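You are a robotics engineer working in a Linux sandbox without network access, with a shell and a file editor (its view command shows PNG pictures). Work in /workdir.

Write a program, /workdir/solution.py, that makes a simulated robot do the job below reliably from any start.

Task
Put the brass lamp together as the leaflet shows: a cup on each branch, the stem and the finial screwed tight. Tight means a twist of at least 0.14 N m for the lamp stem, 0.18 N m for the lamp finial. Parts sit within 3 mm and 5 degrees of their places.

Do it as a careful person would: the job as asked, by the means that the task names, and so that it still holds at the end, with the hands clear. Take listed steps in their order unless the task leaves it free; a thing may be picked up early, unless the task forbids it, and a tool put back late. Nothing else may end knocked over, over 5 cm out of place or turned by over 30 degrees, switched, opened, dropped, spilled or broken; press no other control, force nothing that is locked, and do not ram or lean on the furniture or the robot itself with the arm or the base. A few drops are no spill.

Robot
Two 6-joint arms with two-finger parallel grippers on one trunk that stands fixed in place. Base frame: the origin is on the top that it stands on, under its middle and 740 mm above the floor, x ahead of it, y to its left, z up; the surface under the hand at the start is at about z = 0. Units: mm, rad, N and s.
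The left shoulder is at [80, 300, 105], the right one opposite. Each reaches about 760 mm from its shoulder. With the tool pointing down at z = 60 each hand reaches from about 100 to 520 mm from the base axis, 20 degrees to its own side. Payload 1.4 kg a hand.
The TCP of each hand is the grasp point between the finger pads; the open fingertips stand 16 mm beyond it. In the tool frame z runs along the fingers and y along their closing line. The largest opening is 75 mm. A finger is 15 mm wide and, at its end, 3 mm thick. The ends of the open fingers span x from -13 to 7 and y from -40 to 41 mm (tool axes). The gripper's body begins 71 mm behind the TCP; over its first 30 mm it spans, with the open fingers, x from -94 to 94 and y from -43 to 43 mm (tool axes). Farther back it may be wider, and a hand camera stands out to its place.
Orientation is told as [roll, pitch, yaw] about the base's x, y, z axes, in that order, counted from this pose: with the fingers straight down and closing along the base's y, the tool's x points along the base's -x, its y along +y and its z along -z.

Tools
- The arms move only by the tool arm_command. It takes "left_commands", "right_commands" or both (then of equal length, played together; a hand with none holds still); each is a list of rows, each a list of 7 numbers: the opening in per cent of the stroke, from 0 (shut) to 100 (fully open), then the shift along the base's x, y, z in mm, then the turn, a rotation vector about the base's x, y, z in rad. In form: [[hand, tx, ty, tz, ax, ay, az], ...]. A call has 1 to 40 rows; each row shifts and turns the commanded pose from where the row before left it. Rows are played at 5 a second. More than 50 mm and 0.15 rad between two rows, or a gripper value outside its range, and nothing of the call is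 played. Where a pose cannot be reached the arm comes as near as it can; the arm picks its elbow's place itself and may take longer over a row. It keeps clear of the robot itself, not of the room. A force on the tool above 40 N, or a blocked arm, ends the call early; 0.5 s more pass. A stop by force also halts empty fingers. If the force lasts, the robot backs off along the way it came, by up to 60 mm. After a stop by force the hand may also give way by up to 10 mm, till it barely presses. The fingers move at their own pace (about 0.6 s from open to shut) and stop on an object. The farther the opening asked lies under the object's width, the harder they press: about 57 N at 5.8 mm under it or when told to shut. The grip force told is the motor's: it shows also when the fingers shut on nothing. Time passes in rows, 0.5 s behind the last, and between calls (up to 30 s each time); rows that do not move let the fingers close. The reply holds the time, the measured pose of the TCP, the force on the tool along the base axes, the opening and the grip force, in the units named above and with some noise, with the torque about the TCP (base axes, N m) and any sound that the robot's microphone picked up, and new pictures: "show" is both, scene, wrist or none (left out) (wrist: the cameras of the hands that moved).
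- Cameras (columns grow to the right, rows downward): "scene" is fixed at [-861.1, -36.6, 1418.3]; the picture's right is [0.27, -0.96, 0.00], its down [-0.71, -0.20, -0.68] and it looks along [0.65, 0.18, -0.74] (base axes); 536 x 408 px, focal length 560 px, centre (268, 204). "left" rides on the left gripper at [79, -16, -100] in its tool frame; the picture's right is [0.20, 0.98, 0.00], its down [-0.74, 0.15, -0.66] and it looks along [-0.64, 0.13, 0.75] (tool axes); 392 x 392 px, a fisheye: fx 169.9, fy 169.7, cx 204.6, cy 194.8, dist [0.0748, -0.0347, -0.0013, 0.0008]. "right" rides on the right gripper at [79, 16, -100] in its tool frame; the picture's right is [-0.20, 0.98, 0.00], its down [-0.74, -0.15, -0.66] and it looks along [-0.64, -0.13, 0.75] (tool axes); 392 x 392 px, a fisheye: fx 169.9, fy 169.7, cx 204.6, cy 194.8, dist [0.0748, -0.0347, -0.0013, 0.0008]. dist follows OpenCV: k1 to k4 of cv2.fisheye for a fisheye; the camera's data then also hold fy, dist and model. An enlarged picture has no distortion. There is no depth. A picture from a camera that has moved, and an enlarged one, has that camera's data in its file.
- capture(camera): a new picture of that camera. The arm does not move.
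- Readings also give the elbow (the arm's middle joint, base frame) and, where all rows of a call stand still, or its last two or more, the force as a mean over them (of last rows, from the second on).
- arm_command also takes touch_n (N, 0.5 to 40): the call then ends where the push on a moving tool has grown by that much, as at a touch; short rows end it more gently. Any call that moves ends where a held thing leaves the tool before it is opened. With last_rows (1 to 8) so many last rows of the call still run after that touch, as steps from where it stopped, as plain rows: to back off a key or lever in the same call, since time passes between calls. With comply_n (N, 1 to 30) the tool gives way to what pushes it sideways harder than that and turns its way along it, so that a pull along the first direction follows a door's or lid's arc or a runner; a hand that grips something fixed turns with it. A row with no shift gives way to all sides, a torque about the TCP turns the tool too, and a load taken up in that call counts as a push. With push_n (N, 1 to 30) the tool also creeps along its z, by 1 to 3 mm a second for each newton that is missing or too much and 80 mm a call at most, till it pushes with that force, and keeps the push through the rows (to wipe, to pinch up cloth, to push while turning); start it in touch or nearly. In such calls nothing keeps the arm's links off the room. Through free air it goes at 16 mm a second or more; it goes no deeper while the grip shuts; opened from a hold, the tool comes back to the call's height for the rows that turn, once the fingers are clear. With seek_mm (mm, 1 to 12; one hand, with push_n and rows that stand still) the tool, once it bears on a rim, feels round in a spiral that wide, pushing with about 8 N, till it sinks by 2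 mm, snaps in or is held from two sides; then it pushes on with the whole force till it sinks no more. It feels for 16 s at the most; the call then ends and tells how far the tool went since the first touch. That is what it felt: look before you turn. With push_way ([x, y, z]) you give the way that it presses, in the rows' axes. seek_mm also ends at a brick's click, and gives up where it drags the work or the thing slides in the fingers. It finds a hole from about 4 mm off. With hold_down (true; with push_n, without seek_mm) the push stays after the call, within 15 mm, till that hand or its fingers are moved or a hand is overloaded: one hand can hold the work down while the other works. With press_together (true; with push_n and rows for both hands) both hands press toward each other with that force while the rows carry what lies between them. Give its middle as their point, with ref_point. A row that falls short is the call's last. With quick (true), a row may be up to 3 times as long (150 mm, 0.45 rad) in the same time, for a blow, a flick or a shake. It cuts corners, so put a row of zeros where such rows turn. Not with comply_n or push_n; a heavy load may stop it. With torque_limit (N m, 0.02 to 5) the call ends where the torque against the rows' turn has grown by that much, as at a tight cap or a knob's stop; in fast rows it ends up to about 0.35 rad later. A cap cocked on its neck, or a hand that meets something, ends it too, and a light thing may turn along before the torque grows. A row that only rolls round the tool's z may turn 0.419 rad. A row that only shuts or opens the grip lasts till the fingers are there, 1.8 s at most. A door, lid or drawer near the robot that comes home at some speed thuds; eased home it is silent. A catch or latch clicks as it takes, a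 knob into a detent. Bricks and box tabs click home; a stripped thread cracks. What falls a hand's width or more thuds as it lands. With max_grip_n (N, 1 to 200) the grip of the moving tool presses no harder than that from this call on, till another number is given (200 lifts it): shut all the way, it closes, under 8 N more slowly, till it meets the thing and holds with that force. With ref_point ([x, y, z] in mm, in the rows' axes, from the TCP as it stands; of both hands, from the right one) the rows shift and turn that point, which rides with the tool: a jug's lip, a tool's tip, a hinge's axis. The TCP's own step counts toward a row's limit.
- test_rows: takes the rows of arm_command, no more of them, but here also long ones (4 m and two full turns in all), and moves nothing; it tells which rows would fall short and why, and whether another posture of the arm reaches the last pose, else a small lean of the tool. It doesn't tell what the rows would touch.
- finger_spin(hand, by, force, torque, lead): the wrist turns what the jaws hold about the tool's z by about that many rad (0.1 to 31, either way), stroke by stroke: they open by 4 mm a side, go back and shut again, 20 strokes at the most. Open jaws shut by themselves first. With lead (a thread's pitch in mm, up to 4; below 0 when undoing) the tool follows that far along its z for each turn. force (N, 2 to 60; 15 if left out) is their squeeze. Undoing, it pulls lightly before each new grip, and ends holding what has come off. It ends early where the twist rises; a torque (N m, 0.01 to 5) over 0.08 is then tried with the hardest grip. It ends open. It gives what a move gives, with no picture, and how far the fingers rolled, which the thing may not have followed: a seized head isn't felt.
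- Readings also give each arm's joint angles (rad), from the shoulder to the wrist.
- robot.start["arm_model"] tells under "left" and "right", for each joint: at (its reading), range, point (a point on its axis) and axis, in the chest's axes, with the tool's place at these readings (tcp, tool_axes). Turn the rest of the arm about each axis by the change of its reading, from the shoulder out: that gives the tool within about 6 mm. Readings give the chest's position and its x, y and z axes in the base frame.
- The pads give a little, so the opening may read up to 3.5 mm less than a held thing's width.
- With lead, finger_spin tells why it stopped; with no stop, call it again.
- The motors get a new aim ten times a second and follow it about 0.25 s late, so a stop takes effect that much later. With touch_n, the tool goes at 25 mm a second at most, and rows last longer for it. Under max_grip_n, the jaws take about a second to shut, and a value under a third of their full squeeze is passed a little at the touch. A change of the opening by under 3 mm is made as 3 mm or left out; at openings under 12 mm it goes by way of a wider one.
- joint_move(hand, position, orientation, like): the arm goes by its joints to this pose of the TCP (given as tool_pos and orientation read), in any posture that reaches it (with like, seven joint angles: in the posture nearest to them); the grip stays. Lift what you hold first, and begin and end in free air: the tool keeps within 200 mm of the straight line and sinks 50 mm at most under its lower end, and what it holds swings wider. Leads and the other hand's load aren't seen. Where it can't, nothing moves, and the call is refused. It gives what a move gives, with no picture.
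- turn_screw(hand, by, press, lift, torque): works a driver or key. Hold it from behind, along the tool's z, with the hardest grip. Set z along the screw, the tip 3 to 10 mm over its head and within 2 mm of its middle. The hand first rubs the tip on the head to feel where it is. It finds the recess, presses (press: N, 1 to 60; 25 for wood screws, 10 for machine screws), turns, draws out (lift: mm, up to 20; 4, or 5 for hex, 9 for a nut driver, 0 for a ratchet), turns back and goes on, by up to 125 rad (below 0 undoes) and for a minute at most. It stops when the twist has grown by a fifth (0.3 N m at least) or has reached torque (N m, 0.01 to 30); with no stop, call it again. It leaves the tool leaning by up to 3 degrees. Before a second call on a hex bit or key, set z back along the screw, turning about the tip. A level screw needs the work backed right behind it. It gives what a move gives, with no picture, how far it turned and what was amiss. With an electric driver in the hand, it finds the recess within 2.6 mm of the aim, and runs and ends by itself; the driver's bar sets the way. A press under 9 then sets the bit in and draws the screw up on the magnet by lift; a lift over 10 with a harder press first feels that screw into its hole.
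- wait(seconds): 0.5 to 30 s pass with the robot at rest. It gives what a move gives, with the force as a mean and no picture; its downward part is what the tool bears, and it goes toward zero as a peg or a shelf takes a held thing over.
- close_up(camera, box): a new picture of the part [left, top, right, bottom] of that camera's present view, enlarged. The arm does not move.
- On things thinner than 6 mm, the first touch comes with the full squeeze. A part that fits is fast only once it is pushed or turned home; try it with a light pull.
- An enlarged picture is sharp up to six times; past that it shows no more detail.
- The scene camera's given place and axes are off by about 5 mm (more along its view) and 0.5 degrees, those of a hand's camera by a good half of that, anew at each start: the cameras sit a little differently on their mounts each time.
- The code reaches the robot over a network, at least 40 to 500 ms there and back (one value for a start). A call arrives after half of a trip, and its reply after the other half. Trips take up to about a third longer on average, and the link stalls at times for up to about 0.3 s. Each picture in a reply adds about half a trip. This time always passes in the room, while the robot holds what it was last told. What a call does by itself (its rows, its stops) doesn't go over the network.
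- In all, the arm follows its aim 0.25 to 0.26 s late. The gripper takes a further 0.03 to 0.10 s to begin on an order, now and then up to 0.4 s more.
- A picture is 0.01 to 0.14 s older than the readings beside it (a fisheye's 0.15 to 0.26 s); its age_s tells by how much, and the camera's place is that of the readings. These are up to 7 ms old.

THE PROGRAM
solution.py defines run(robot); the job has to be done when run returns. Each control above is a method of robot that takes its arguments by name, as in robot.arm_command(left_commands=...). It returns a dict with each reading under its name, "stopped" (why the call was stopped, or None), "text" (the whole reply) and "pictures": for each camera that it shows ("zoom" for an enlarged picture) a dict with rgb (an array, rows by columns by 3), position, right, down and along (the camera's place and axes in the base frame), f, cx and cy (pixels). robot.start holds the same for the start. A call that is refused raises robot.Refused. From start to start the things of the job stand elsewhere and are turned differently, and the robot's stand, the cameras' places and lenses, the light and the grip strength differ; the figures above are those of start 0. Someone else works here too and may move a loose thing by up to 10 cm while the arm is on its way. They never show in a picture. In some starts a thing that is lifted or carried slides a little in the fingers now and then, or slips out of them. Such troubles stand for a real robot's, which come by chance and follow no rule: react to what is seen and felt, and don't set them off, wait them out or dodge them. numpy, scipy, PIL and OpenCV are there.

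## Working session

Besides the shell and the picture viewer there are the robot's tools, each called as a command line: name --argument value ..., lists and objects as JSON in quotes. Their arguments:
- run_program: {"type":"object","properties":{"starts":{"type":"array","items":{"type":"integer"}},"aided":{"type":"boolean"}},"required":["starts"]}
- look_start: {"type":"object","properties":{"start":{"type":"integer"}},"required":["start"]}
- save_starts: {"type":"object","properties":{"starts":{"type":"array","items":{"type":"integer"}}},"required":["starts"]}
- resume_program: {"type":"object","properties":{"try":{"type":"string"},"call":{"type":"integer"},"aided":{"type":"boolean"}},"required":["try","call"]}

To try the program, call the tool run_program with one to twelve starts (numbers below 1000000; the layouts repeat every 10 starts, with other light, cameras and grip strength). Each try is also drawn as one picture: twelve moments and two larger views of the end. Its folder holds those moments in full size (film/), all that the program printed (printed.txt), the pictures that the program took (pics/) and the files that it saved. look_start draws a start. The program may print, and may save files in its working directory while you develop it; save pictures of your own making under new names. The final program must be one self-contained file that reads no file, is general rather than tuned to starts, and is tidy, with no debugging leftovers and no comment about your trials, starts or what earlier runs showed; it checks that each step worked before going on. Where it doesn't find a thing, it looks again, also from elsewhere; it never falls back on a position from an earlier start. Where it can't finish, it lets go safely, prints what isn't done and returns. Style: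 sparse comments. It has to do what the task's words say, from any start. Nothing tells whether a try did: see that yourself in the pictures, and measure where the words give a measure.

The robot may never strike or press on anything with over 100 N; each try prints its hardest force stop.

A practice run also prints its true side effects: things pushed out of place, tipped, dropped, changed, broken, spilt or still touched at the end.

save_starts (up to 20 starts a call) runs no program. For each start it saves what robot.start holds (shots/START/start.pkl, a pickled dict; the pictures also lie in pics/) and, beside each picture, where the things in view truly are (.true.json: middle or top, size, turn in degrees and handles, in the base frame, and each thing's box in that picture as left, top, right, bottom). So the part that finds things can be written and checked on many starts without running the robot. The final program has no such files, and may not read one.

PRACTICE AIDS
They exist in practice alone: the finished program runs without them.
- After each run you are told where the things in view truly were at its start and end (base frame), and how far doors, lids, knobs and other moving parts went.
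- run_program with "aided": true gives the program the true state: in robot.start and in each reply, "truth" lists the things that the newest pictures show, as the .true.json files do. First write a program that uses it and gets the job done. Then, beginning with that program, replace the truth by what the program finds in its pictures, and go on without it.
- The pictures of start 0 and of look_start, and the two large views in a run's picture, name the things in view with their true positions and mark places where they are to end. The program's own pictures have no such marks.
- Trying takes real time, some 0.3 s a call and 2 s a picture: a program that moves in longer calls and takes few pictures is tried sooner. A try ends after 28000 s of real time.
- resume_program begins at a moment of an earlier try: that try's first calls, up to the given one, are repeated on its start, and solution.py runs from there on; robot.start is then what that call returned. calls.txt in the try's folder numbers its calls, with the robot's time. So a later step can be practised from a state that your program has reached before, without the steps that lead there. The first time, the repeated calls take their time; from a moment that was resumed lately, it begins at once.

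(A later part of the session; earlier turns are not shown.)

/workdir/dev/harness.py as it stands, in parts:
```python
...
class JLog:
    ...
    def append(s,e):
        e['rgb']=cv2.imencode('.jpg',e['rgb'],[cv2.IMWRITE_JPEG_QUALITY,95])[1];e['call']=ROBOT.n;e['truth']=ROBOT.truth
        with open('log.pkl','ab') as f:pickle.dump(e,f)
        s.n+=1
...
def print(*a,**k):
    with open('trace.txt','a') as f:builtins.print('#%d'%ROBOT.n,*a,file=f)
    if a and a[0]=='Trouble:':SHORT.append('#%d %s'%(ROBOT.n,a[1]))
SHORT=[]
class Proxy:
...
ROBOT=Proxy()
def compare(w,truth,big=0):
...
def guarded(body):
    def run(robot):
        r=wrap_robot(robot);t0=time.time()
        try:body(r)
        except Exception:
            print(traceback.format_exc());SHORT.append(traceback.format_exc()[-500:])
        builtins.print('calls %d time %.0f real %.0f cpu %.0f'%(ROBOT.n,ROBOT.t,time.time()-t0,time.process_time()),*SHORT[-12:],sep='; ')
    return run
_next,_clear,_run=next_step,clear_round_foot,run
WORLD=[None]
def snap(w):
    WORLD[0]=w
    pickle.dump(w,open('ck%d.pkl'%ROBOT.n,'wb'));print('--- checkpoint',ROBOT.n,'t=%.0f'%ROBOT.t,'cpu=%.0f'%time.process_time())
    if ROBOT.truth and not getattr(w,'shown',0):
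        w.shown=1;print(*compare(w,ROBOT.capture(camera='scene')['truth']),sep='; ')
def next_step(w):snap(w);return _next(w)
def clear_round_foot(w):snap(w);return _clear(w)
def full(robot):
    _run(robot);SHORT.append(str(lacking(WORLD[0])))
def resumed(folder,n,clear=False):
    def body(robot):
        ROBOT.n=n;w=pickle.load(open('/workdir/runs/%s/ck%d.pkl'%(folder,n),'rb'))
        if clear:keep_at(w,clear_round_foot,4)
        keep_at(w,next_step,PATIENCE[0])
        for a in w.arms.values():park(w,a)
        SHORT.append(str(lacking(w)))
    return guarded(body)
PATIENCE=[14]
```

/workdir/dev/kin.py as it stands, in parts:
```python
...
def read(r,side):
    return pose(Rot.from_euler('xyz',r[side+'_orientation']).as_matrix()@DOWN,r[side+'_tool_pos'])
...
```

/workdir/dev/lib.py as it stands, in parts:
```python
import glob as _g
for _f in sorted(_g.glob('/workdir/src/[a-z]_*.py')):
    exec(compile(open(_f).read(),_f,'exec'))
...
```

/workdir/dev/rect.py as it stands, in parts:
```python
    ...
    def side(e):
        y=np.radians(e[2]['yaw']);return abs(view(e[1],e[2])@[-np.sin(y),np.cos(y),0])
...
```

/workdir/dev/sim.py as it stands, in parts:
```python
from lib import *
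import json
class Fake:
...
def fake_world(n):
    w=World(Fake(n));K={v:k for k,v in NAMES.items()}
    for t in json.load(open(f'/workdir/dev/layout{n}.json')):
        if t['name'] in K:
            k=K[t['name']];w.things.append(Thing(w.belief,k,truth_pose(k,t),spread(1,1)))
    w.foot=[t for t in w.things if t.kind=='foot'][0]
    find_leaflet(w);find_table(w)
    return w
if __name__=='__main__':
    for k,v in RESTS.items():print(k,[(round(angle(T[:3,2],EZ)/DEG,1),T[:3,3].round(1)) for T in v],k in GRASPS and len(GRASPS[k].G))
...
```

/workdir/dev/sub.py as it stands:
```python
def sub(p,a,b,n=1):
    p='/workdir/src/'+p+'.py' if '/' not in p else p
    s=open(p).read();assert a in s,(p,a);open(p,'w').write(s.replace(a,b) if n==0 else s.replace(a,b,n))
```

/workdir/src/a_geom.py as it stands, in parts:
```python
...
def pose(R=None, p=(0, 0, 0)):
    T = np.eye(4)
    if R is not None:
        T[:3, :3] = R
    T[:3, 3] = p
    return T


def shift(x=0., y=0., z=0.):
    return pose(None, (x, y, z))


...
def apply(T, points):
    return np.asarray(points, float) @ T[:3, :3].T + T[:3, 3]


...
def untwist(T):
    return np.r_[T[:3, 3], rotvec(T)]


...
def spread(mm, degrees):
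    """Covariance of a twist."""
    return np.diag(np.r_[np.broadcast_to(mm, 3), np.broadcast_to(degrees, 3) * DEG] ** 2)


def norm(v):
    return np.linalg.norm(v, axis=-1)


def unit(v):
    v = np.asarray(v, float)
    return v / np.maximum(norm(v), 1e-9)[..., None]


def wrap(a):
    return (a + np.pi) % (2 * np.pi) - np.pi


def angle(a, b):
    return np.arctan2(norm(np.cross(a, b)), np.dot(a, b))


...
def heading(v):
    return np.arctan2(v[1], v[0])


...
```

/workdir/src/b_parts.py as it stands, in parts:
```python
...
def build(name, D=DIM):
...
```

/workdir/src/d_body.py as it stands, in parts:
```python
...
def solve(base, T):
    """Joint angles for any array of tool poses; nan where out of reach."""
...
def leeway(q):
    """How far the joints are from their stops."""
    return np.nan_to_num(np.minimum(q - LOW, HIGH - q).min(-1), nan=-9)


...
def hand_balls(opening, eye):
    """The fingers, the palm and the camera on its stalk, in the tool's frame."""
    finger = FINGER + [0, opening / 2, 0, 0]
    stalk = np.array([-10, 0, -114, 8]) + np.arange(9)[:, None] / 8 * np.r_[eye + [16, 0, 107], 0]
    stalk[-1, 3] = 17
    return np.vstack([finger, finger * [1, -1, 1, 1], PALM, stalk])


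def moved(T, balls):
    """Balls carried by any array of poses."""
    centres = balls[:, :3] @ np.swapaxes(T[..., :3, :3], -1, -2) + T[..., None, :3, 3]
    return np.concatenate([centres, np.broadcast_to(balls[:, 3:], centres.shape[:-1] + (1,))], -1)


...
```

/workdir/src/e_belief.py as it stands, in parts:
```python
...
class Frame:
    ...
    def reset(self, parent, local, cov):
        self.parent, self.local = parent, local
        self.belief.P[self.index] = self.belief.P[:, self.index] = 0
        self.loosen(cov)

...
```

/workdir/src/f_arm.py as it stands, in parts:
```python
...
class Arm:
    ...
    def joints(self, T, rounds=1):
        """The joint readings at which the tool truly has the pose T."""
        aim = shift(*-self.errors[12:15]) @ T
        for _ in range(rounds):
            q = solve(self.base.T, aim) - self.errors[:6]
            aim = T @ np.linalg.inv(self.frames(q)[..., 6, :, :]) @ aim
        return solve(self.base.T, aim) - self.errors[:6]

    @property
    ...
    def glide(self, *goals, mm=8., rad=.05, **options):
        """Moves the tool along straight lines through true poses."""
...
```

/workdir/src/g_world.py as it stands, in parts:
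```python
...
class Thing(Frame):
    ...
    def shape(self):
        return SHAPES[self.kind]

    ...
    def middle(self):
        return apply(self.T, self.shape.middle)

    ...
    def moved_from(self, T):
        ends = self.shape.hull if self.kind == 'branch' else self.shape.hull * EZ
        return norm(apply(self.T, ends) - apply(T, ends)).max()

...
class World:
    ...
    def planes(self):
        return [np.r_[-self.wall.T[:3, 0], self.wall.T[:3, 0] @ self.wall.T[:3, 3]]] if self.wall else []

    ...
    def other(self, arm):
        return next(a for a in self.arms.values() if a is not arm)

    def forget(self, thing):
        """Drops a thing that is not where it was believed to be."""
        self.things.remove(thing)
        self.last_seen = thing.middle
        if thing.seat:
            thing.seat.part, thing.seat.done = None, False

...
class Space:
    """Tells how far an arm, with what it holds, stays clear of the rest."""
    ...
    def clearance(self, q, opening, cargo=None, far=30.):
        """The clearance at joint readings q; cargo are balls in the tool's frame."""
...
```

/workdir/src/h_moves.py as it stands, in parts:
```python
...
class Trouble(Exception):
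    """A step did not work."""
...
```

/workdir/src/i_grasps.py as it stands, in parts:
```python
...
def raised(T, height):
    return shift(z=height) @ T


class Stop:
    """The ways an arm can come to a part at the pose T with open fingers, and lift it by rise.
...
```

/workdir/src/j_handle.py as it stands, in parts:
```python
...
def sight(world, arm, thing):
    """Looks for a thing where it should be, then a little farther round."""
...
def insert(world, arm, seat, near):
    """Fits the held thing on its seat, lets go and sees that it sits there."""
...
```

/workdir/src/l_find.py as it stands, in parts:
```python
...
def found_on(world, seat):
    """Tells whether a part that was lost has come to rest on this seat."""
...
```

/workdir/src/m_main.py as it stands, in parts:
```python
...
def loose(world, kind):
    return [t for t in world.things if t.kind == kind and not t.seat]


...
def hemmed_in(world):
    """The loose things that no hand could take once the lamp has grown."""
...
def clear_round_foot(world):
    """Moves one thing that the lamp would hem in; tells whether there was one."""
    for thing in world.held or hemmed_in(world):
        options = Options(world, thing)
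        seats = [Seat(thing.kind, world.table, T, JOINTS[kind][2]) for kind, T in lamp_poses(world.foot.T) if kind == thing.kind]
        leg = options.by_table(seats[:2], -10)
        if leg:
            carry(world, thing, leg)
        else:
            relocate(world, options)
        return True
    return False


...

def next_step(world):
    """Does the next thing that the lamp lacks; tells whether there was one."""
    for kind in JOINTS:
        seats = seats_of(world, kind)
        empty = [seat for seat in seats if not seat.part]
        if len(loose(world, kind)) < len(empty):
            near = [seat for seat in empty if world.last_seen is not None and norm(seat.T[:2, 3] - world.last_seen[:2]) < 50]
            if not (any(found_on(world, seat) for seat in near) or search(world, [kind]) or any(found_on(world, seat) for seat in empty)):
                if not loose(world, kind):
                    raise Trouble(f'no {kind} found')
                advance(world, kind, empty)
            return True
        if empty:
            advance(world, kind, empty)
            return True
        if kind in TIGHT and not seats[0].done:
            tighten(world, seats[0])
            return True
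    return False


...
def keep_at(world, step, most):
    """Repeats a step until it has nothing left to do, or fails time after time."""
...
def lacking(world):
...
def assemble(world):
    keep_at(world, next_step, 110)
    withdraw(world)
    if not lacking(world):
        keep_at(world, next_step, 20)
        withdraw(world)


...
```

```bash
cd /workdir/dev; export OMP_NUM_THREADS=1; cat > /tmp/e6.py <<'EOF'
from sub import sub
s=open('/workdir/src/m_main.py').read()
a=s.index('        if len(loose(world, kind)) < len(empty):');b=s.index('        if empty:\n')
s=s[:a]+'''        if len(loose(world, kind)) < len(empty) and (world.last_seen is not None or not loose(world, kind)):
            regain(world, kind, empty)
            return True
'''+s[b:]
s=s.replace('''def next_step(world):''','''def regain(world, kind, seats):
    """Looks for a missing part, on the table and on these empty seats."""
    near = [seat for seat in seats if world.last_seen is not None and norm(seat.T[:2, 3] - world.last_seen[:2]) < 50]
    found = any(found_on(world, seat) for seat in near) or search(world, [kind]) or any(found_on(world, seat) for seat in seats)
    world.last_seen = None
    if not found:
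        world.setbacks += 3
        raise Trouble(f'a {kind} is not to be found')


def next_step(world):''')
open('/workdir/src/m_main.py','w').write(s)
s=open('harness.py').read()
a=s.index('_next,_clear,_run=')
s=s[:a]+'''_next,_clear,_run=next_step,clear_round_foot,run
WORLD=[None]
def snap(w):
    WORLD[0]=w
    pickle.dump(w,open('ck%d.pkl'%ROBOT.n,'wb'));print('--- checkpoint',ROBOT.n,'t=%.0f'%ROBOT.t,'cpu=%.0f'%time.process_time())
    if ROBOT.truth:
        first=not getattr(w,'shown',0);w.shown=1
        out=[x for x in compare(w,ROBOT.truth,0 if first else 5) if first or not x.startswith(('EXTRA','MISS can'))]
        if out:print('truth:',*out,sep='; ')
def next_step(w):snap(w);return _next(w)
def clear_round_foot(w):snap(w);return _clear(w)
def full(robot):_run(robot)
def resumed(folder,n,clear=False):
    def body(robot):
        ROBOT.n=n;w=pickle.load(open('/workdir/runs/%s/ck%d.pkl'%(folder,n),'rb'))
        if clear:keep_at(w,clear_round_foot,20)
        assemble(w)
        SHORT.append(str(lacking(w)))
    return guarded(body)
'''
s=s.replace("if a and a[0]=='Trouble:':SHORT.append('#%d %s'%(ROBOT.n,a[1]))","if a and a[0]=='Trouble:':SHORT.append('#%d %s'%(ROBOT.n,a[1]))\n    if a and str(a[0]).startswith(('Not done','The lamp')):SHORT.append(a[0])")
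open('harness.py','w').write(s)
EOF
PYTHONPATH=. python /tmp/e6.py
cat > build.py <<'EOF'
import glob,re,sys
parts=[open(f).read().strip('\n') for f in sorted(glob.glob('/workdir/src/[a-z]_*.py'))]
text='\n\n\n'.join(parts)+'\n'
text=re.sub(r'^ *trace\(.*\n','',text,flags=re.M)
compile(text,'solution','exec')
out=sys.argv[1] if len(sys.argv)>1 else '/workdir/solution.py'
open(out,'w').write(text);print(len(text.split('\n')),'lines ->',out)
EOF
python build.py /tmp/sol.py; python -m pyflakes /tmp/sol.py 2>&1 | head
cat > dry.py <<'EOF'
exec(open("lib.py").read());exec(open("sim.py").read().split("if __name__")[0].replace("from lib import *",""))
import sys
def search(w,k):pass
def review(w):pass
def prepare(w,a):a.calibrated=True
def carry(w,t,leg,seat=None):
    T=leg.second.tools[leg.g,leg.j]@inv(leg.first.grasps.G[leg.g]);leg.arm.calibrated=True
    out.append('%s%s%s%s:%.0f'%('' if leg.arm.side=='left' else 'R',t.kind[:3],'' if seat else '(%d,%d>%d,%d,%d,z%d)'%(*t.middle[:2],*T[:2,3],angle(T[:3,2],EZ)/DEG,apply(T,t.shape.hull)[:,2].min()),'' if abs(leg.first.grasps.width[leg.g]-PINCHES[t.kind][0][2])<.1 else '[%d]'%leg.first.grasps.width[leg.g],leg.score))
    t.moves+=1
    if seat:t.reset(seat.host,seat.local,spread(1,1));t.seat=seat;seat.part=t
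    else:
        if all(abs(T[2,2]-r[2,2])>.02 for r in RESTS[t.kind]):T=pose(rz(heading(T[:3,2])),T[:3,3]*[1,1,0])@RESTS[t.kind][2 if t.kind=='cup' else 0]
        t.reset(None,T,spread(1,1))
class Raked(Trouble):pass
def travel(w,a,q):
    t=w.rk;out.append('RAKE');t.reset(None,shift(*(-45*unit((t.middle-a.base.T[:3,3])*[1,1,0])))@t.T,spread(1,1));raise Raked('raked')
_rake=rake
def rake(w,t):w.rk=t;_rake(w,t)
def make_room(*a):pass
def screw(w,a,t,tool,width,arc):out.append('%s arc%d w%d'%(a.side[0],arc/DEG,width))
def trace(*a):
    if a[0]=='rake':out.append('tip%.0f'%a[1])
def recover(w):pass
Fake.Refused=KeyError
def dry_world(n):
    w=fake_world(n);w.edges=np.array([[1,0,-900],[-1,0,-100],[0,1,-750],[0,-1,-500.]]);w.edges=np.vstack([w.edges,np.r_[-w.planes[0][:2],-w.planes[0][3]+200]])
    w.arms['left'].calibrated=True
    for a in w.arms.values():a.errors[12:15]=[BX,0,0];a.errors[3]=BX/240
    return w
BX=0
if __name__=='__main__':
  for n in sys.argv[1:]:
    if n[0]=='b':BX=float(n[1:]);continue
    w=dry_world(int(n[0]));out=[];t0=time.time()
    if 'u' in n:
        for k in('cup','dish'):
            t=loose(w,k)[0];t.reset(None,shift(*t.middle*[1,1,0])@RESTS[k][1],spread(1,1))
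    keep_at(w,clear_round_foot,20);out.append('|%.0fs'%(time.time()-t0));keep_at(w,next_step,50)
    print(n,lacking(w),'%.0fs'%(time.time()-t0),*out,flush=True)
EOF
(timeout 550 python dry.py 0 1u 2 3 4 > /tmp/d1.txt 2>&1 &) ; timeout 550 python dry.py 5 6 7 8u 9; sleep 20; cat /tmp/d1.txt
```

```text
2352 lines -> /tmp/sol.py
python3.13: No module named pyflakes
Traceback (most recent call last):
  File "/workdir/dev/dry.py", line 34, in <module>
    w=dry_world(int(n[0]));out=[];t0=time.time()
  File "/workdir/dev/dry.py", line 26, in dry_world
    w=fake_world(n);w.edges=np.array([[1,0,-900],[-1,0,-100],[0,1,-750],[0,-1,-500.]]);w.edges=np.vstack([w.edges,np.r_[-w.planes[0][:2],-w.planes[0][3]+200]])
  File "<string>", line 11, in fake_world
AttributeError: property 'foot' of 'World' object has no setterTraceback (most recent call last):
  File "/workdir/dev/dry.py", line 34, in <module>
    w=dry_world(int(n[0]));out=[];t0=time.time()
  File "/workdir/dev/dry.py", line 26, in dry_world
    w=fake_world(n);w.edges=np.array([[1,0,-900],[-1,0,-100],[0,1,-750],[0,-1,-500.]]);w.edges=np.vstack([w.edges,np.r_[-w.planes[0][:2],-w.planes[0][3]+200]])
  File "<string>", line 11, in fake_world
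AttributeError: property 'foot' of 'World' object has no setter
```

```bash
cd /workdir/dev; export OMP_NUM_THREADS=1; sed -i "/w.foot=\[t for t/d" sim.py lib.py; (timeout 550 python dry.py 0 1u 2 3 4 > /tmp/d1.txt 2>&1 &) ; timeout 550 python dry.py 5 6 7 8u 9; sleep 20; cat /tmp/d1.txt
```

```text
Trouble: the finial is out of reach
Trouble: the finial is out of reach
Trouble: the finial is out of reach
Trouble: the finial is out of reach
Trouble: the finial is out of reach
Trouble: the finial is out of reach
Trouble: the finial is out of reach
Trouble: the finial is out of reach
Trouble: the finial is out of reach
Trouble: the finial is out of reach
Trouble: the finial is out of reach
Trouble: the finial is out of reach
Trouble: the finial is out of reach
Trouble: the finial is out of reach
Trouble: the finial is out of reach
Trouble: the finial is out of reach
Trouble: the finial is out of reach
Trouble: the finial is out of reach
Trouble: the finial is out of reach
Trouble: the finial is out of reach
5 ['1 x finial not fitted'] 279s |199s bra:29 bra:28 bra:28 bra:28 bra(703,477>258,-177,7,z0):18 Rbra:23 Rcup:28 cup:28 cup:27 cup:26 cup:26 ste[27]:19 l arc119 w29 dis:20 spa:21 bow:25
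6 [] 134s |25s bra:30 bra:28 bra:27 bra:26 Rbra:21 cup:28 Rcup:28 Rcup:28 Rcup:28 cup:27 ste:25 l arc130 w29 dis:19 spa:22 Rbow:25 fin:21 l arc110 w26
7 [] 89s |21s bra:30 bra:28 bra:25 bra:24 bra:18 cup:28 cup:28 cup:28 cup:27 cup:26 ste(586,306>334,479,91,z0):24 ste:24 l arc119 w29 dis:20 spa(479,132>260,580,0,z0):20 spa:22 bow:25 fin:19 l arc100 w26
0 [] 96s |22s bra:30 bra:28 bra:28 bra:25 bra:21 cup:28 cup:28 cup:27 cup:27 cup:23 ste:25 l arc130 w29 dis:20 spa:22 bow:25 fin(668,524>340,520,0,z0)[23]:15 fin[23]:25 l arc90 w26
Trouble: raked
1u [] 220s tip-27 RAKE |115s bra:29 bra:28 bra:28 bra:20 bra(497,686>78,57,7,z0):23 Rbra:29 Rcup:28 Rcup:28 cup:28 cup:27 cup(-80,120>100,55,100,z0)[23]:15 cup:21 ste(392,99>294,519,91,z0):20 ste:25 l arc130 w29 Rdis(146,224>102,-44,70,z29):12 dis:19 spa:16 bow:25 fin(674,535>285,565,92,z0)[58]:11 fin:24 l arc100 w26
```

```bash
cd /workdir/dev; export OMP_NUM_THREADS=1; cat /tmp/d1.txt | tail -4; cat > /tmp/t4.py <<'EOF'
import sys;sys.path.insert(0,'/workdir/dev')
exec(open('/workdir/dev/dry.py').read().split("if __name__=='__main__':\n  for n")[0])
for n in range(10):
    w=dry_world(n);a=w.arms['left']
    for t in w.things:
        d=norm(t.middle[:2]-[60,300]);d2=norm(t.middle[:2]-[60,-300])
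        if min(d,d2)>640:
            out=unit(np.r_[t.middle[:2]-[60,300],0]);P=apply(t.T,SURFACE[t.kind])
            r=(P-[60,300,0])@out
            print(n,t.kind,t.middle.round(),'dist %.0f range %.0f-%.0f'%(d,r.min(),r.max()),'axis',(wrap(heading(t.T[:3,0 if t.kind=='branch' else 2])-heading(out))/DEG).round(),'tilt',(angle(t.T[:3,2],EZ)/DEG).round())
w=dry_world(0);a=w.arms['left'];w.things=[];w.leaflet=w.wall=None;sp=Space(w,a,[w.other(a)])
for z in (5,13,20,26):
  for roll in (0,30,60,90,110):
    best=(0,)
    for tilt in np.arange(30,85,1.5):
        R=ry(-tilt*DEG)@rz(roll*DEG)@DOWN
        r=np.arange(640,820,2.)
        T=np.array([pose(R,np.array([60+x,300,z])-R@[5,0,16]) for x in r]);q=a.joints(T);ok=leeway(q)>.02
        if ok.any():
            k=np.flatnonzero(ok)[-1]
            c=sp.clearance(q[k],0)[0]
            if c>3 and r[k]>best[0]:best=(r[k],tilt,c,q[k])
    print(z,roll,best)
EOF
python /tmp/t4.py
```

```text
0 [] 96s |22s bra:30 bra:28 bra:28 bra:25 bra:21 cup:28 cup:28 cup:27 cup:27 cup:23 ste:25 l arc130 w29 dis:20 spa:22 bow:25 fin(668,524>340,520,0,z0)[23]:15 fin[23]:25 l arc90 w26
Trouble: raked
1u [] 220s tip-27 RAKE |115s bra:29 bra:28 bra:28 bra:20 bra(497,686>78,57,7,z0):23 Rbra:29 Rcup:28 Rcup:28 cup:28 cup:27 cup(-80,120>100,55,100,z0)[23]:15 cup:21 ste(392,99>294,519,91,z0):20 ste:25 l arc130 w29 Rdis(146,224>102,-44,70,z29):12 dis:19 spa:16 bow:25 fin(674,535>285,565,92,z0)[58]:11 fin:24 l arc100 w26
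0 branch [743. 301.  21.] dist 683 range 639-725 axis -32.0 tilt 8.0
0 finial [668. 524.  13.] dist 648 range 625-679 axis -142.0 tilt 92.0
1 finial [674. 535.  13.] dist 657 range 645-676 axis 101.0 tilt 92.0
2 branch [796. 356.  21.] dist 738 range 697-779 axis 37.0 tilt 8.0
2 finial [806. 266.  13.] dist 747 range 734-767 axis -105.0 tilt 92.0
3 branch [772. 394.  21.] dist 718 range 679-757 axis 138.0 tilt 8.0
3 branch [740. 250.  21.] dist 682 range 667-689 axis 95.0 tilt 8.0
4 branch [761. 364.  21.] dist 704 range 666-742 axis 136.0 tilt 8.0
4 branch [662. 557.  21.] dist 655 range 637-666 axis 100.0 tilt 8.0
5 branch [703. 477.  21.] dist 667 range 626-709 axis -143.0 tilt 8.0
5 finial [800. 355.  13.] dist 742 range 724-770 axis 129.0 tilt 92.0
7 branch [707. 249.  21.] dist 649 range 614-685 axis -48.0 tilt 8.0
9 branch [713. 387.  21.] dist 659 range 612-704 axis 24.0 tilt 8.0
5 0 (np.float64(688.0), np.float64(51.0), np.float64(5.255965868878857), array([0.  , 1.22, 0.57, 0.46, 1.57, 0.  ]))
5 30 (np.float64(714.0), np.float64(57.0), np.float64(4.495147455177921), array([0.04, 1.25, 0.59, 0.29, 1.54, 0.5 ]))
5 60 (np.float64(758.0), np.float64(69.0), np.float64(3.7509803010507743), array([ 0.07,  1.38,  0.57, -0.02,  1.5 ,  1.02]))
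5 90 (np.float64(758.0), np.float64(64.5), np.float64(4.025603909097205), array([0.08, 1.38, 0.58, 0.04, 1.5 , 1.54]))
5 110 (np.float64(734.0), np.float64(51.0), np.float64(3.677343844788526), array([0.08, 1.31, 0.59, 0.35, 1.51, 1.87]))
13 0 (np.float64(698.0), np.float64(54.0), np.float64(5.601178024071615), array([0.  , 1.21, 0.57, 0.4 , 1.57, 0.  ]))
13 30 (np.float64(724.0), np.float64(60.0), np.float64(6.377319927871888), array([0.04, 1.26, 0.57, 0.24, 1.53, 0.5 ]))
13 60 (np.float64(768.0), np.float64(75.0), np.float64(3.2963094089777094), array([ 0.07,  1.4 ,  0.59, -0.17,  1.5 ,  1.03]))
13 90 (np.float64(768.0), np.float64(70.5), np.float64(3.253724271924998), array([ 0.08,  1.41,  0.59, -0.1 ,  1.49,  1.54]))
13 110 (np.float64(746.0), np.float64(55.5), np.float64(3.4489065396393954), array([0.08, 1.33, 0.58, 0.25, 1.51, 1.88]))
20 0 (np.float64(708.0), np.float64(57.0), np.float64(4.924268413821462), array([0.  , 1.22, 0.58, 0.34, 1.57, 0.  ]))
20 30 (np.float64(732.0), np.float64(63.0), np.float64(6.184814692207247), array([0.04, 1.26, 0.59, 0.17, 1.53, 0.5 ]))
20 60 (np.float64(774.0), np.float64(78.0), np.float64(4.731441914616216), array([ 0.07,  1.43,  0.55, -0.22,  1.5 ,  1.03]))
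20 90 (np.float64(774.0), np.float64(75.0), np.float64(3.0327207460232994), array([ 0.08,  1.44,  0.58, -0.2 ,  1.49,  1.55]))
20 110 (np.float64(754.0), np.float64(58.5), np.float64(4.957079121537001), array([0.08, 1.35, 0.56, 0.21, 1.5 , 1.88]))
26 0 (np.float64(718.0), np.float64(60.0), np.float64(3.246301895692625), array([0.  , 1.22, 0.58, 0.28, 1.57, 0.  ]))
26 30 (np.float64(742.0), np.float64(66.0), np.float64(4.987823571143345), array([0.04, 1.29, 0.56, 0.13, 1.53, 0.51]))
26 60 (np.float64(776.0), np.float64(79.5), np.float64(7.434585457855178), array([ 0.07,  1.44,  0.55, -0.24,  1.5 ,  1.03]))
26 90 (np.float64(778.0), np.float64(78.0), np.float64(4.238301252332372), array([ 0.08,  1.47,  0.55, -0.25,  1.49,  1.55]))
26 110 (np.float64(760.0), np.float64(61.5), np.float64(5.477862374222152), array([0.08, 1.36, 0.57, 0.14, 1.5 , 1.88]))
```

```bash
cd /workdir/dev; export OMP_NUM_THREADS=1; pkill -f dry.py; cat > /tmp/e7.py <<'EOF'
from sub import sub
s=open('/workdir/src/k_plan.py').read()
s=s[:s.index('def rake(')]+'''def rake_stroke(world, arm, thing):
    """The tool's poses for the stroke of the shut fingers that catches a thing best, or None."""
    space, points = Space(world, arm, [thing, world.other(arm)]), apply(thing.T, SURFACE[thing.kind])
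    centre = points.mean(0) * [1, 1, 0]
    line = pose(rz(heading(centre - arm.base.T[:3, 3])), centre)
    points, out = apply(inv(line), points), line[:3, 0]
    points = points[np.abs(points[:, 1]) < 16]
    fingers = hand_balls(0, arm.mount[:3, 3])[:2 * len(FINGER)] - [5, 0, 16, 0]
    fingers, places, strokes = fingers[fingers[:, 2] > -40], np.arange(points[:, 0].min(), points[:, 0].max() + 28, 3), []
    for tilt in np.arange(36, 84, 3) * DEG:
        for roll in np.arange(-105, 106, 15) * DEG:
            R = ry(-tilt) @ rz(roll) @ DOWN
            balls = moved(pose(R), fingers)
            k, n = np.nonzero(np.abs(balls[:, 1:2] - points[:, 1]) < balls[:, 3:] + .8)
            room = (balls[k, 3] + .8) ** 2 - (balls[k, 1] - points[n, 1]) ** 2 - (balls[k, 0] - points[n, 0] + places[:, None]) ** 2
            resting_on = np.where(room > 0, np.sqrt(np.abs(room)) + points[n, 2] - balls[k, 2], 0).max(1, initial=0)
            hand = moved(pose(R, -R @ [5, 0, 16]), hand_balls(0, arm.mount[:3, 3]))
            height = np.maximum(resting_on - 3, 4 - (hand[:, 2] - hand[:, 3]).min())
            catch = np.maximum.accumulate(resting_on) - height
            tools = line @ np.array([pose(R, [x, 0, z] - R @ [5, 0, 16]) for x, z in zip(places, height)])
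            ok = (catch > 3.5) & (leeway(arm.joints(tools, 0)) > -.1)
            strokes += zip((np.minimum(catch, 14) - .05 * places - 2 * np.maximum(resting_on - height, 0) / 3)[ok], tools[ok])
    strokes.sort(key=lambda stroke: -stroke[0])
    tools = np.array([T for _, T in strokes]).reshape(-1, 4, 4)
    for T in tools[leeway(arm.joints(tools, 2)) > .02][:200]:
        way = np.array([raised(T, 28)] + [shift(*-d * out) @ T for d in (0, 25, 50, 75)])
        q = arm.joints(way, 2)
        if leeway(q).min() > .02 and space.clearance(q, 0).min() > 4:
            trace('rake', T, next(s for s, S in strokes if (S == T).all()))
            return way


def rake(world, thing):
    """Draws a thing that is too far off for a pinch toward the robot."""
    arm = min(world.arms.values(), key=lambda a: norm(a.base.T[:3, 3] - thing.middle))
    if prepare(world, arm):
        return
    way, before = rake_stroke(world, arm, thing), thing.T
    if way is None:
        thing.moves += 1
        raise Trouble(f'the {thing.kind} is out of reach')
    make_room(world, arm, thing.middle)
    arm.opening = 0
    travel(world, arm, arm.joints(way[0], 2))
    if sight(world, arm, thing):
        if thing.moved_from(before) > 4:
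            return
        way = shift(*thing.middle - apply(before, thing.shape.middle)) @ way
        arm.glide(way[1], mm=3, trust=0, rest=2)
        arm.glide(*way[2:], mm=3, trust=0, rest=3)
        arm.glide(raised(way[-1], 45), rest=3)
    world.forget(thing)
'''
open('/workdir/src/k_plan.py','w').write(s)
sub('f_arm','''        return solve(self.base.T, aim) - self.errors[:6]
''','''        bent = solve(self.base.T, T)[..., 2:3] > .36
        return np.where(bent, solve(self.base.T, aim) - self.errors[:6], np.nan)
''')
sub('m_main','''    for thing in world.held or hemmed_in(world):
''','''    for thing in world.held or hemmed_in(world):
''')
EOF
PYTHONPATH=. python /tmp/e7.py; sed -i "s/if a\[0\]=='rake':out.append('tip%.0f'%a\[1\])/if a[0]=='rake':out.append('catch%.0f tilt%.0f'%(a[2],angle(a[1][:3,2],-EZ)\/DEG))/; s/^def travel(w,a,q):/def travel(w,a,q):/; s/-45\*unit/-25*unit/; s/raise Raked('raked')/raise Raked('')/" dry.py
cat > /tmp/t5.py <<'EOF'
import sys;sys.path.insert(0,'/workdir/dev')
exec(open('/workdir/dev/dry.py').read().split("if __name__=='__main__':\n  for n")[0])
for BX in (-20,0,20):
  for n in range(10):
    w=dry_world(n);a=w.arms['left']
    for t in w.things:
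        d=norm(t.middle[:2]-[60,300]);d2=norm(t.middle[:2]-[60,-300])
        if min(d,d2)>640:
            t0=time.time();out=[]
            leg=Leg(Stop(Space(w,a,[t,w.other(a)]),GRASPS[t.kind],t.T,25,True),ANYWHERE)
            if not leg or leg.score<5:
                way=rake_stroke(w,a,t)
            print(BX,n,t.kind,'%.0f'%d,'score %.0f'%leg.score,out,'%.1fs'%(time.time()-t0))
EOF
python /tmp/t5.py
```

```text
-20 0 branch 683 score -8 ['catch13 tilt63'] 0.7s
-20 0 finial 648 score 2 ['catch10 tilt48'] 3.5s
-20 1 finial 657 score -20 ['catch11 tilt54'] 6.6s
-20 2 branch 738 score -20 ['catch2 tilt72'] 0.5s
-20 2 finial 747 score -20 [] 1.5s
-20 3 branch 718 score -15 ['catch4 tilt75'] 0.5s
-20 3 branch 682 score -10 ['catch11 tilt63'] 0.7s
-20 4 branch 704 score -17 ['catch7 tilt78'] 0.6s
-20 4 branch 655 score -14 ['catch11 tilt51'] 0.6s
-20 5 branch 667 score -16 [] 1.3s
-20 5 finial 742 score -20 [] 1.1s
-20 7 branch 649 score -13 ['catch11 tilt51'] 1.3s
-20 9 branch 659 score 2 ['catch13 tilt60'] 0.9s
0 0 branch 683 score -0 ['catch13 tilt57'] 0.7s
0 0 finial 648 score 1 ['catch12 tilt54'] 4.0s
0 1 finial 657 score -1 ['catch12 tilt54'] 4.5s
0 2 branch 738 score 1 ['catch6 tilt69'] 0.8s
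0 2 finial 747 score -20 ['catch1 tilt69'] 3.1s
0 3 branch 718 score -16 ['catch12 tilt69'] 0.6s
0 3 branch 682 score -10 ['catch11 tilt63'] 0.7s
0 4 branch 704 score -18 ['catch12 tilt66'] 0.6s
0 4 branch 655 score -16 ['catch12 tilt48'] 0.6s
0 5 branch 667 score -15 ['catch11 tilt48'] 1.0s
0 5 finial 742 score -20 ['catch3 tilt60'] 2.2s
0 7 branch 649 score -16 ['catch12 tilt45'] 1.1s
0 9 branch 659 score -9 ['catch13 tilt60'] 1.0s
20 0 branch 683 score 2 ['catch13 tilt57'] 0.7s
20 0 finial 648 score 1 ['catch12 tilt54'] 3.8s
20 1 finial 657 score -1 ['catch12 tilt54'] 5.0s
20 2 branch 738 score 5 ['catch7 tilt63'] 0.9s
20 2 finial 747 score -20 ['catch2 tilt69'] 3.8s
20 3 branch 718 score -16 ['catch12 tilt66'] 0.7s
20 3 branch 682 score -10 ['catch11 tilt63'] 0.7s
20 4 branch 704 score -16 ['catch12 tilt60'] 0.7s
20 4 branch 655 score -15 ['catch12 tilt48'] 0.6s
20 5 branch 667 score -15 ['catch11 tilt48'] 1.1s
20 5 finial 742 score -20 ['catch3 tilt57'] 2.8s
20 7 branch 649 score -14 ['catch12 tilt39'] 1.1s
20 9 branch 659 score 2 ['catch13 tilt60'] 1.1s
```

```bash
cd /workdir/dev; export OMP_NUM_THREADS=1; cat > /tmp/t6.py <<'EOF'
import sys;sys.path.insert(0,'/workdir/dev')
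exec(open('/workdir/dev/dry.py').read().split("if __name__=='__main__':\n  for n")[0])
for BX in (-20,-10,0):
  for n in (2,5):
    w=dry_world(n);a=w.arms['left'];t=loose(w,'finial')[0]
    if BX==-20:print([(x.kind,x.middle.round().tolist()) for x in w.things])
    w.things=[t,w.foot];out=[];way=rake_stroke(w,a,t)
    print(BX,n,out,way is not None and (apply(way[1],[5,0,16]).round(),a.joints(way[1])))
EOF
python /tmp/t6.py; ls ../runs; ls ../shots | head -30
```

```text
[('foot', [389.0, 156.0, 60.0]), ('branch', [796.0, 356.0, 21.0]), ('cup', [230.0, 98.0, 16.0]), ('branch', [333.0, 360.0, 21.0]), ('cup', [179.0, 227.0, 16.0]), ('branch', [576.0, 158.0, 21.0]), ('cup', [181.0, -152.0, 16.0]), ('branch', [663.0, 507.0, 21.0]), ('cup', [432.0, 15.0, 16.0]), ('branch', [446.0, 287.0, 21.0]), ('cup', [286.0, 257.0, 16.0]), ('dish', [295.0, -29.0, 5.0]), ('spacer', [406.0, 488.0, 11.0]), ('bowl', [266.0, -239.0, 11.0]), ('stem', [690.0, 349.0, 14.0]), ('finial', [806.0, 266.0, 13.0])]
-20 2 [] False
[('foot', [382.0, 190.0, 60.0]), ('branch', [703.0, 477.0, 21.0]), ('cup', [486.0, 56.0, 16.0]), ('branch', [320.0, 344.0, 21.0]), ('cup', [295.0, 3.0, 16.0]), ('branch', [494.0, 243.0, 21.0]), ('cup', [110.0, 133.0, 16.0]), ('branch', [530.0, 455.0, 34.0]), ('cup', [249.0, 269.0, 16.0]), ('branch', [620.0, 373.0, 21.0]), ('cup', [122.0, -66.0, 16.0]), ('dish', [250.0, 142.0, 5.0]), ('spacer', [557.0, 130.0, 11.0]), ('bowl', [177.0, 35.0, 11.0]), ('stem', [419.0, 493.0, 14.0]), ('finial', [800.0, 355.0, 13.0])]
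-20 5 [] False
-10 2 ['catch1 tilt72'] (array([815., 273.,  22.]), array([-0.11,  1.38,  0.6 , -0.06,  1.65, -1.28]))
-10 5 ['catch2 tilt66'] (array([806., 349.,  21.]), array([-0.02,  1.34,  0.64,  0.05,  1.65, -1.54]))
0 2 ['catch2 tilt72'] (array([830., 273.,  22.]), array([-0.12,  1.41,  0.59, -0.12,  1.65, -1.55]))
0 5 ['catch3 tilt60'] (array([806., 349.,  21.]), array([-0.01,  1.27,  0.71,  0.1 ,  1.64, -1.79]))
002_start1
003_start9
004_start8
005_start11
005_start15
005_start20
005_start21
005_start22
005_start23
005_start24
005_start25
005_start26
005_start27
005_start28
005_start29
006_start21
006_start36
006_start8
007_start1
007_start8
008_start1
008_start8
009_start8
010_start8
011_start8
012_start8
013_start8
014_start8
015_start8
016_start41
016_start45
017_start44
017_start48
018_start44
019_start48
020_start48
021_start48
0
1
10
11
12
13
14
15
16
17
18
19
2
3
4
5
6
7
8
9
```

```bash
cd /workdir/dev; export OMP_NUM_THREADS=1; cat > /tmp/e8.py <<'EOF'
from sub import sub
sub('h_moves','''    arm.calibrated = True
''','''    arm.calibrated = True
    trace('calibrated', arm.side, good, arm.errors[:12] / DEG, arm.errors[12:15], untwist(inv(arm.told_base) @ arm.base.T) / [1, 1, 1, DEG, DEG, DEG])
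''')
EOF
PYTHONPATH=. python /tmp/e8.py; cat > /workdir/solution.py <<'EOF'
import sys;sys.path.insert(0,'/workdir/dev')
import harness as H
from harness import *
run=guarded(H.full)
EOF
```

```text
(no output)
```

run_program --starts '[48,42,43,45]' --aided true

```text
start 48: the program ran to its end; ended at 1330 s after 1026 calls; force stops 0; side effects: none; picture: runs/022_start48/film.png
truly, at the start (base frame, mm): lamp foot middle [344.0, 216.0, 60.0], turned 137.0 degrees; lamp branch middle [652.0, 345.0, 21.0], turned 66.0 degrees; oil cup middle [192.0, 261.0, 16.0], turned -113.0 degrees; lamp branch middle [373.0, 353.0, 21.0], turned 132.0 degrees; oil cup middle [-34.0, 148.0, 16.0], turned -26.0 degrees; lamp branch middle [449.0, 302.0, 21.0], turned 39.0 degrees; oil cup middle [140.0, -12.0, 16.0], turned 55.0 degrees; lamp branch middle [615.0, 607.0, 21.0], turned -64.0 degrees; oil cup middle [162.0, 131.0, 16.0], turned 170.0 degrees; lamp branch middle [180.0, 377.0, 21.0], turned 114.0 degrees; oil cup middle [197.0, -104.0, 16.0], turned -78.0 degrees; drip dish middle [518.0, 270.0, 5.0], turned 71.0 degrees; ball spacer middle [281.0, 307.0, 11.0], turned -102.0 degrees; oil bowl middle [276.0, 57.0, 11.0], turned 51.0 degrees; lamp stem middle [386.0, 38.0, 14.0], turned -122.0 degrees; lamp finial middle [274.0, 435.0, 13.0], turned -2.0 degrees
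truly, at the end (base frame, mm): lamp foot middle [361.0, 233.0, 60.0], turned 113.0 degrees; lamp branch middle [421.0, 197.0, 112.0], turned -31.0 degrees; oil cup middle [381.0, 296.0, 26.0], turned 87.0 degrees; lamp branch middle [290.0, 227.0, 112.0], turned -175.0 degrees; oil cup middle [336.0, 128.0, 138.0], turned 20.0 degrees; lamp branch middle [413.0, 280.0, 112.0], turned 41.0 degrees; oil cup middle [298.0, 57.0, 24.0], turned 33.0 degrees; lamp branch middle [345.0, 165.0, 112.0], turned -103.0 degrees; oil cup middle [335.0, 343.0, 16.0], turned 84.0 degrees; lamp branch middle [335.0, 298.0, 113.0], turned 110.0 degrees; oil cup middle [452.0, 178.0, 138.0], turned -38.0 degrees; drip dish middle [518.0, 270.0, 5.0], turned 71.0 degrees; ball spacer middle [280.0, 307.0, 11.0], turned -102.0 degrees; oil bowl middle [276.0, 57.0, 11.0], turned 51.0 degrees; lamp stem middle [386.0, 38.0, 14.0], turned -122.0 degrees; lamp finial middle [274.0, 435.0, 13.0], turned -2.0 degrees
calls 1026 time 1330 real 1270 cpu 285; #239 out of reach; #457 missed the cup; #469 missed the cup; #483 missed the cup; #518 the cup did not stay on; #776 a branch is not to be found; #1023 a branch is not to be found; Not done: 1 x branch not fitted, 2 x cup not fitted, 1 x stem not fitted, 1 x dish not fitted, 1 x spacer not fitted, 1 x bowl not fitted, 1 x finial not fitted.

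start 42: the program ran to its end; ended at 553 s after 288 calls; force stops 0; side effects: none; picture: runs/022_start42/film.png
truly, at the start (base frame, mm): lamp foot middle [389.0, 156.0, 60.0], turned -137.0 degrees; lamp branch middle [796.0, 356.0, 21.0], turned 41.0 degrees; oil cup middle [230.0, 98.0, 16.0], turned 23.0 degrees; lamp branch middle [333.0, 360.0, 21.0], turned 20.0 degrees; oil cup middle [179.0, 227.0, 16.0], turned -7.0 degrees; lamp branch middle [576.0, 158.0, 21.0], turned 150.0 degrees; oil cup middle [181.0, -152.0, 16.0], turned -161.0 degrees; lamp branch middle [663.0, 507.0, 21.0], turned -67.0 degrees; oil cup middle [432.0, 15.0, 16.0], turned 38.0 degrees; lamp branch middle [446.0, 287.0, 21.0], turned 113.0 degrees; oil cup middle [286.0, 257.0, 16.0], turned 97.0 degrees; drip dish middle [295.0, -29.0, 5.0], turned 180.0 degrees; ball spacer middle [406.0, 488.0, 11.0], turned -175.0 degrees; oil bowl middle [266.0, -239.0, 11.0], turned 81.0 degrees; lamp stem middle [690.0, 349.0, 14.0], turned -113.0 degrees; lamp finial middle [806.0, 266.0, 13.0], turned -18.0 degrees
truly, at the end (base frame, mm): lamp foot middle [389.0, 156.0, 60.0], turned -137.0 degrees; lamp branch middle [431.0, 162.0, 72.0], turned -173.0 degrees; oil cup middle [230.0, 98.0, 16.0], turned 23.0 degrees; lamp branch middle [403.0, 225.0, 112.0], turned 79.0 degrees; oil cup middle [179.0, 227.0, 16.0], turned -7.0 degrees; lamp branch middle [338.0, 108.0, 112.0], turned -137.0 degrees; oil cup middle [181.0, -152.0, 16.0], turned -161.0 degrees; lamp branch middle [663.0, 507.0, 21.0], turned -67.0 degrees; oil cup middle [432.0, 15.0, 16.0], turned 38.0 degrees; lamp branch middle [328.0, 191.0, 112.0], turned 151.0 degrees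; oil cup middle [286.0, 257.0, 16.0], turned 97.0 degrees; drip dish middle [295.0, -29.0, 5.0], turned 180.0 degrees; ball spacer middle [406.0, 488.0, 11.0], turned -175.0 degrees; oil bowl middle [266.0, -239.0, 11.0], turned 81.0 degrees; lamp stem middle [690.0, 349.0, 14.0], turned -113.0 degrees; lamp finial middle [778.0, 271.0, 12.0], turned -177.0 degrees
calls 288 time 553 real 570 cpu 158; #79 stopped in row 7 (left hand): the held thing left the tool; the commanded pose is now the measured one; #262 the branch does not go home; #264 no place for the branch; #266 no place for the branch; #268 no place for the branch; #270 no place for the branch; #272 no place for the branch; #274 no place for the branch; #276 no place for the branch; #278 no place for the branch; #280 no place for the branch; Not done: 2 x branch not fitted, 5 x cup not fitted, 1 x stem not fitted, 1 x dish not fitted, 1 x spacer not fitted, 1 x bowl not fitted, 1 x finial not fitted.

start 43: the program ran to its end; ended at 604 s after 400 calls; force stops 0; side effects: none; picture: runs/022_start43/film.png
truly, at the start (base frame, mm): lamp foot middle [437.0, 208.0, 60.0], turned 131.0 degrees; lamp branch middle [435.0, 518.0, 21.0], turned -107.0 degrees; oil cup middle [127.0, 80.0, 16.0], turned -47.0 degrees; lamp branch middle [772.0, 394.0, 21.0], turned 146.0 degrees; oil cup middle [429.0, 6.0, 16.0], turned 128.0 degrees; lamp branch middle [740.0, 250.0, 21.0], turned 91.0 degrees; oil cup middle [30.0, 126.0, 16.0], turned 13.0 degrees; lamp branch middle [332.0, 267.0, 21.0], turned -144.0 degrees; oil cup middle [183.0, 136.0, 16.0], turned 63.0 degrees; lamp branch middle [595.0, 280.0, 9.0], turned -167.0 degrees; oil cup middle [239.0, 94.0, 16.0],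 turned -44.0 degrees; drip dish middle [127.0, -117.0, 5.0], turned -103.0 degrees; ball spacer middle [386.0, 370.0, 11.0], turned -149.0 degrees; oil bowl middle [258.0, -171.0, 11.0], turned 148.0 degrees; lamp stem middle [337.0, 135.0, 14.0], turned -45.0 degrees; lamp finial middle [586.0, 121.0, 13.0], turned -58.0 degrees
truly, at the end (base frame, mm): lamp foot middle [437.0, 208.0, 60.0], turned 131.0 degrees; lamp branch middle [373.0, 180.0, 112.0], turned -157.0 degrees; oil cup middle [127.0, 80.0, 16.0], turned -47.0 degrees; lamp branch middle [512.0, 443.0, 7.0], turned 85.0 degrees; oil cup middle [429.0, 6.0, 16.0], turned 128.0 degrees; lamp branch middle [506.0, 192.0, 112.0], turned -13.0 degrees; oil cup middle [30.0, 126.0, 16.0], turned 13.0 degrees; lamp branch middle [444.0, 138.0, 112.0], turned -85.0 degrees; oil cup middle [183.0, 136.0, 16.0], turned 63.0 degrees; lamp branch middle [302.0, 485.0, 7.0], turned 6.0 degrees; oil cup middle [239.0, 94.0, 16.0], turned -44.0 degrees; drip dish middle [127.0, -117.0, 5.0], turned -103.0 degrees; ball spacer middle [386.0, 370.0, 11.0], turned -149.0 degrees; oil bowl middle [258.0, -171.0, 11.0], turned 148.0 degrees; lamp stem middle [337.0, 135.0, 14.0], turned -45.0 degrees; lamp finial middle [586.0, 121.0, 13.0], turned -58.0 degrees
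calls 400 time 604 real 572 cpu 185; #289 missed the branch; #322 missed the branch; #326 the branch has moved; #340 missed the branch; #344 the branch has moved; #358 missed the branch; #363 the branch has moved; #377 missed the branch; #381 the branch has moved; #394 missed the branch; #398 the branch has moved; Not done: 2 x branch not fitted, 5 x cup not fitted, 1 x stem not fitted, 1 x dish not fitted, 1 x spacer not fitted, 1 x bowl not fitted, 1 x finial not fitted.

start 45: the program ran to its end; ended at 2461 s after 1436 calls; force stops 0; side effects: none; picture: runs/022_start45/film.png
truly, at the start (base frame, mm): lamp foot middle [382.0, 190.0, 60.0], turned -138.0 degrees; lamp branch middle [703.0, 477.0, 21.0], turned -128.0 degrees; oil cup middle [486.0, 56.0, 16.0], turned -71.0 degrees; lamp branch middle [320.0, 344.0, 21.0], turned -33.0 degrees; oil cup middle [295.0, 3.0, 16.0], turned 52.0 degrees; lamp branch middle [494.0, 243.0, 21.0], turned -40.0 degrees; oil cup middle [110.0, 133.0, 16.0], turned 123.0 degrees; lamp branch middle [530.0, 455.0, 34.0], turned -109.0 degrees; oil cup middle [249.0, 269.0, 16.0], turned 35.0 degrees; lamp branch middle [620.0, 373.0, 21.0], turned -134.0 degrees; oil cup middle [122.0, -66.0, 16.0], turned 128.0 degrees; drip dish middle [250.0, 142.0, 5.0], turned -140.0 degrees; ball spacer middle [557.0, 130.0, 11.0], turned -76.0 degrees; oil bowl middle [177.0, 35.0, 11.0], turned 36.0 degrees; lamp stem middle [419.0, 493.0, 14.0], turned 5.0 degrees; lamp finial middle [800.0, 355.0, 13.0], turned -137.0 degrees
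truly, at the end (base frame, mm): lamp foot middle [379.0, 192.0, 60.0], turned -144.0 degrees; lamp branch middle [401.0, 259.0, 112.0], turned 72.0 degrees; oil cup middle [412.0, 294.0, 138.0], turned -174.0 degrees; lamp branch middle [400.0, 125.0, 112.0], turned -72.0 degrees; oil cup middle [411.0, 90.0, 138.0], turned 65.0 degrees; lamp branch middle [449.0, 192.0, 112.0], turned 0.0 degrees; oil cup middle [292.0, 129.0, 138.0], turned 86.0 degrees; lamp branch middle [322.0, 234.0, 112.0], turned 144.0 degrees; oil cup middle [485.0, 191.0, 138.0], turned 55.0 degrees; lamp branch middle [322.0, 151.0, 112.0], turned -144.0 degrees; oil cup middle [293.0, 256.0, 138.0], turned -167.0 degrees; drip dish middle [379.0, 192.0, 189.0], turned -117.0 degrees; ball spacer middle [379.0, 192.0, 205.0], turned -123.0 degrees; oil bowl middle [379.0, 192.0, 227.0], turned 84.0 degrees; lamp stem middle [379.0, 192.0, 179.0], turned 179.0 degrees; lamp finial middle [379.0, 192.0, 275.0], turned 168.0 degrees
calls 1436 time 2461 real 2421 cpu 274; #1076 the finial does not go home; #1169 the finial does not go home; #1237 the finial does not go home; #1303 the finial does not go home; #1328 the finial does not sit right; #1417 the finial does not go home; #1419 no place for the finial; #1421 no place for the finial; #1423 no place for the finial; #1425 no place for the finial; #1427 no place for the finial; Not done: 1 x finial not fitted.
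```

```bash
cd /workdir/runs; grep -h calibrated 022_*/trace.txt; grep -v " sees .*[^D] \[" 022_start48/trace.txt | awk -F'[# ]' '($2>=225 && $2<=245) || ($2>=440 && $2<=530)' | cut -c1-220
```

```text
#52 calibrated left 10 [ 0.05 -0.15 -0.06  3.66  1.89  3.46  0.    0.18 -0.    0.25  0.42  0.  ] [15.32  1.23 -0.82] [-1.14  0.53 -0.13 -0.25 -0.22  0.05]
#53 calibrated left 10 [-0.16 -0.39  0.35  2.75  0.74 -0.74  0.    0.11  0.06  0.28  0.35  0.  ] [10.67 -2.91 -1.68] [-0.01 -0.58 -0.26  0.07 -0.44 -0.16]
#52 calibrated left 10 [ 0.07 -0.08  0.39  0.28 -0.11  1.63  0.    0.17 -0.12  0.23  0.26  0.  ] [ 0.28 -3.96 -1.41] [ 0.22 -0.36 -0.08  0.14 -0.75  0.07]
#246 calibrated right 10 [-1.69  0.    0.48  1.1   0.82  1.55  0.    0.2   0.11  0.3   0.47  0.  ] [-19.82  11.29   0.57] [-1.05  0.86  0.1   0.1  -1.18 -1.7 ]
#45 calibrated left 10 [ 0.28 -0.78  0.02  4.85 -1.09 -2.26  0.    0.25  0.01  0.35  0.13  0.  ] [20.21 -3.81 -4.32] [-0.47 -0.51 -1.09  0.35 -0.5   0.28]
#225 lowered 0 0 [ 0.91 -0.92  0.  ] [ 2.42 -0.53  6.78] [0.04 0.09 0.  ]
#228 placed branch True [ 0.11 -0.58  0.02]
#230 --- checkpoint 230 t=315 cpu=85
#230 scores [[6.0, 4.0], [19.0, 21.0]]
#230 carry left branch [654. 343.  21.] to [374. 211.  87.] True 20.8 5.6
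#239 gripped branch 5.6 5.4 49.7
#239 Trouble: out of reach
#241 --- checkpoint 241 t=333 cpu=88
#241 scores [[20.0, 22.0]]
#241 carry left branch [655. 343.  20.] to [374. 210.  87.] True 21.9 5.4
#440 lined up [ 0.68 13.68  0.  ]
#441 lowered 8.1 0 [0.36 5.07 0.01] [ 1.6  -0.83  0.51] [-0.01  0.03  0.01]
#442 lowered 0 0 [ 0.11 -0.21  0.  ] [ 1.24 -0.62  2.72] [ 0.05  0.05 -0.02]
#445 placed cup True [0.39 0.74 0.  ]
#447 --- checkpoint 447 t=600 cpu=122
#447 scores [[27.0]]
#447 carry left cup [193. 258.  16.] to [390. 311. 122.] True 26.9 45.5
#455 gripped cup 45.5 0.0 37.6
#457 Trouble: missed the cup
#459 --- checkpoint 459 t=628 cpu=126
#459 scores [[26.0]]
#459 carry left cup [192. 259.  16.] to [390. 311. 122.] True 26.1 45.5
#467 gripped cup 45.5 0.0 34.8
#469 Trouble: missed the cup
#471 --- checkpoint 471 t=653 cpu=129
#471 scores [[26.0]]
#471 carry left cup [192. 259.  16.] to [390. 311. 122.] True 26.3 45.5
#481 gripped cup 45.5 0.0 37.7
#483 Trouble: missed the cup
#485 --- checkpoint 485 t=682 cpu=132
#485 scores [[25.0]]
#485 carry left cup [192. 258.  16.] to [390. 311. 122.] True 25.3 45.5
#495 gripped cup 45.5 42.8 49.6
#497 in hand [-0.14 -0.52  0.51 -0.13 -0.23  0.  ] 42.8 [ 0.2  0.3 -1.7]
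#503     heard: thud
#504     heard: thud
#511 lined up [ 0.68 14.06  0.01]
#512 lowered 8.1 0 [0.47 5.91 0.01] [ 1.11 -0.91  0.3 ] [0.   0.02 0.02]
#513 lowered 0 0 [ 0.26 -1.5   0.01] [-0.07 -0.72  0.49] [-0.02  0.04  0.02]
#514     heard: thud
#518 placed cup False [0. 0. 0.]
#518 Trouble: the cup did not stay on
#520 doubt cup [251. 161. 138.] 0.11509785647716682
#525 doubt branch [283. 180. 112.] 0.37628865979381443
```

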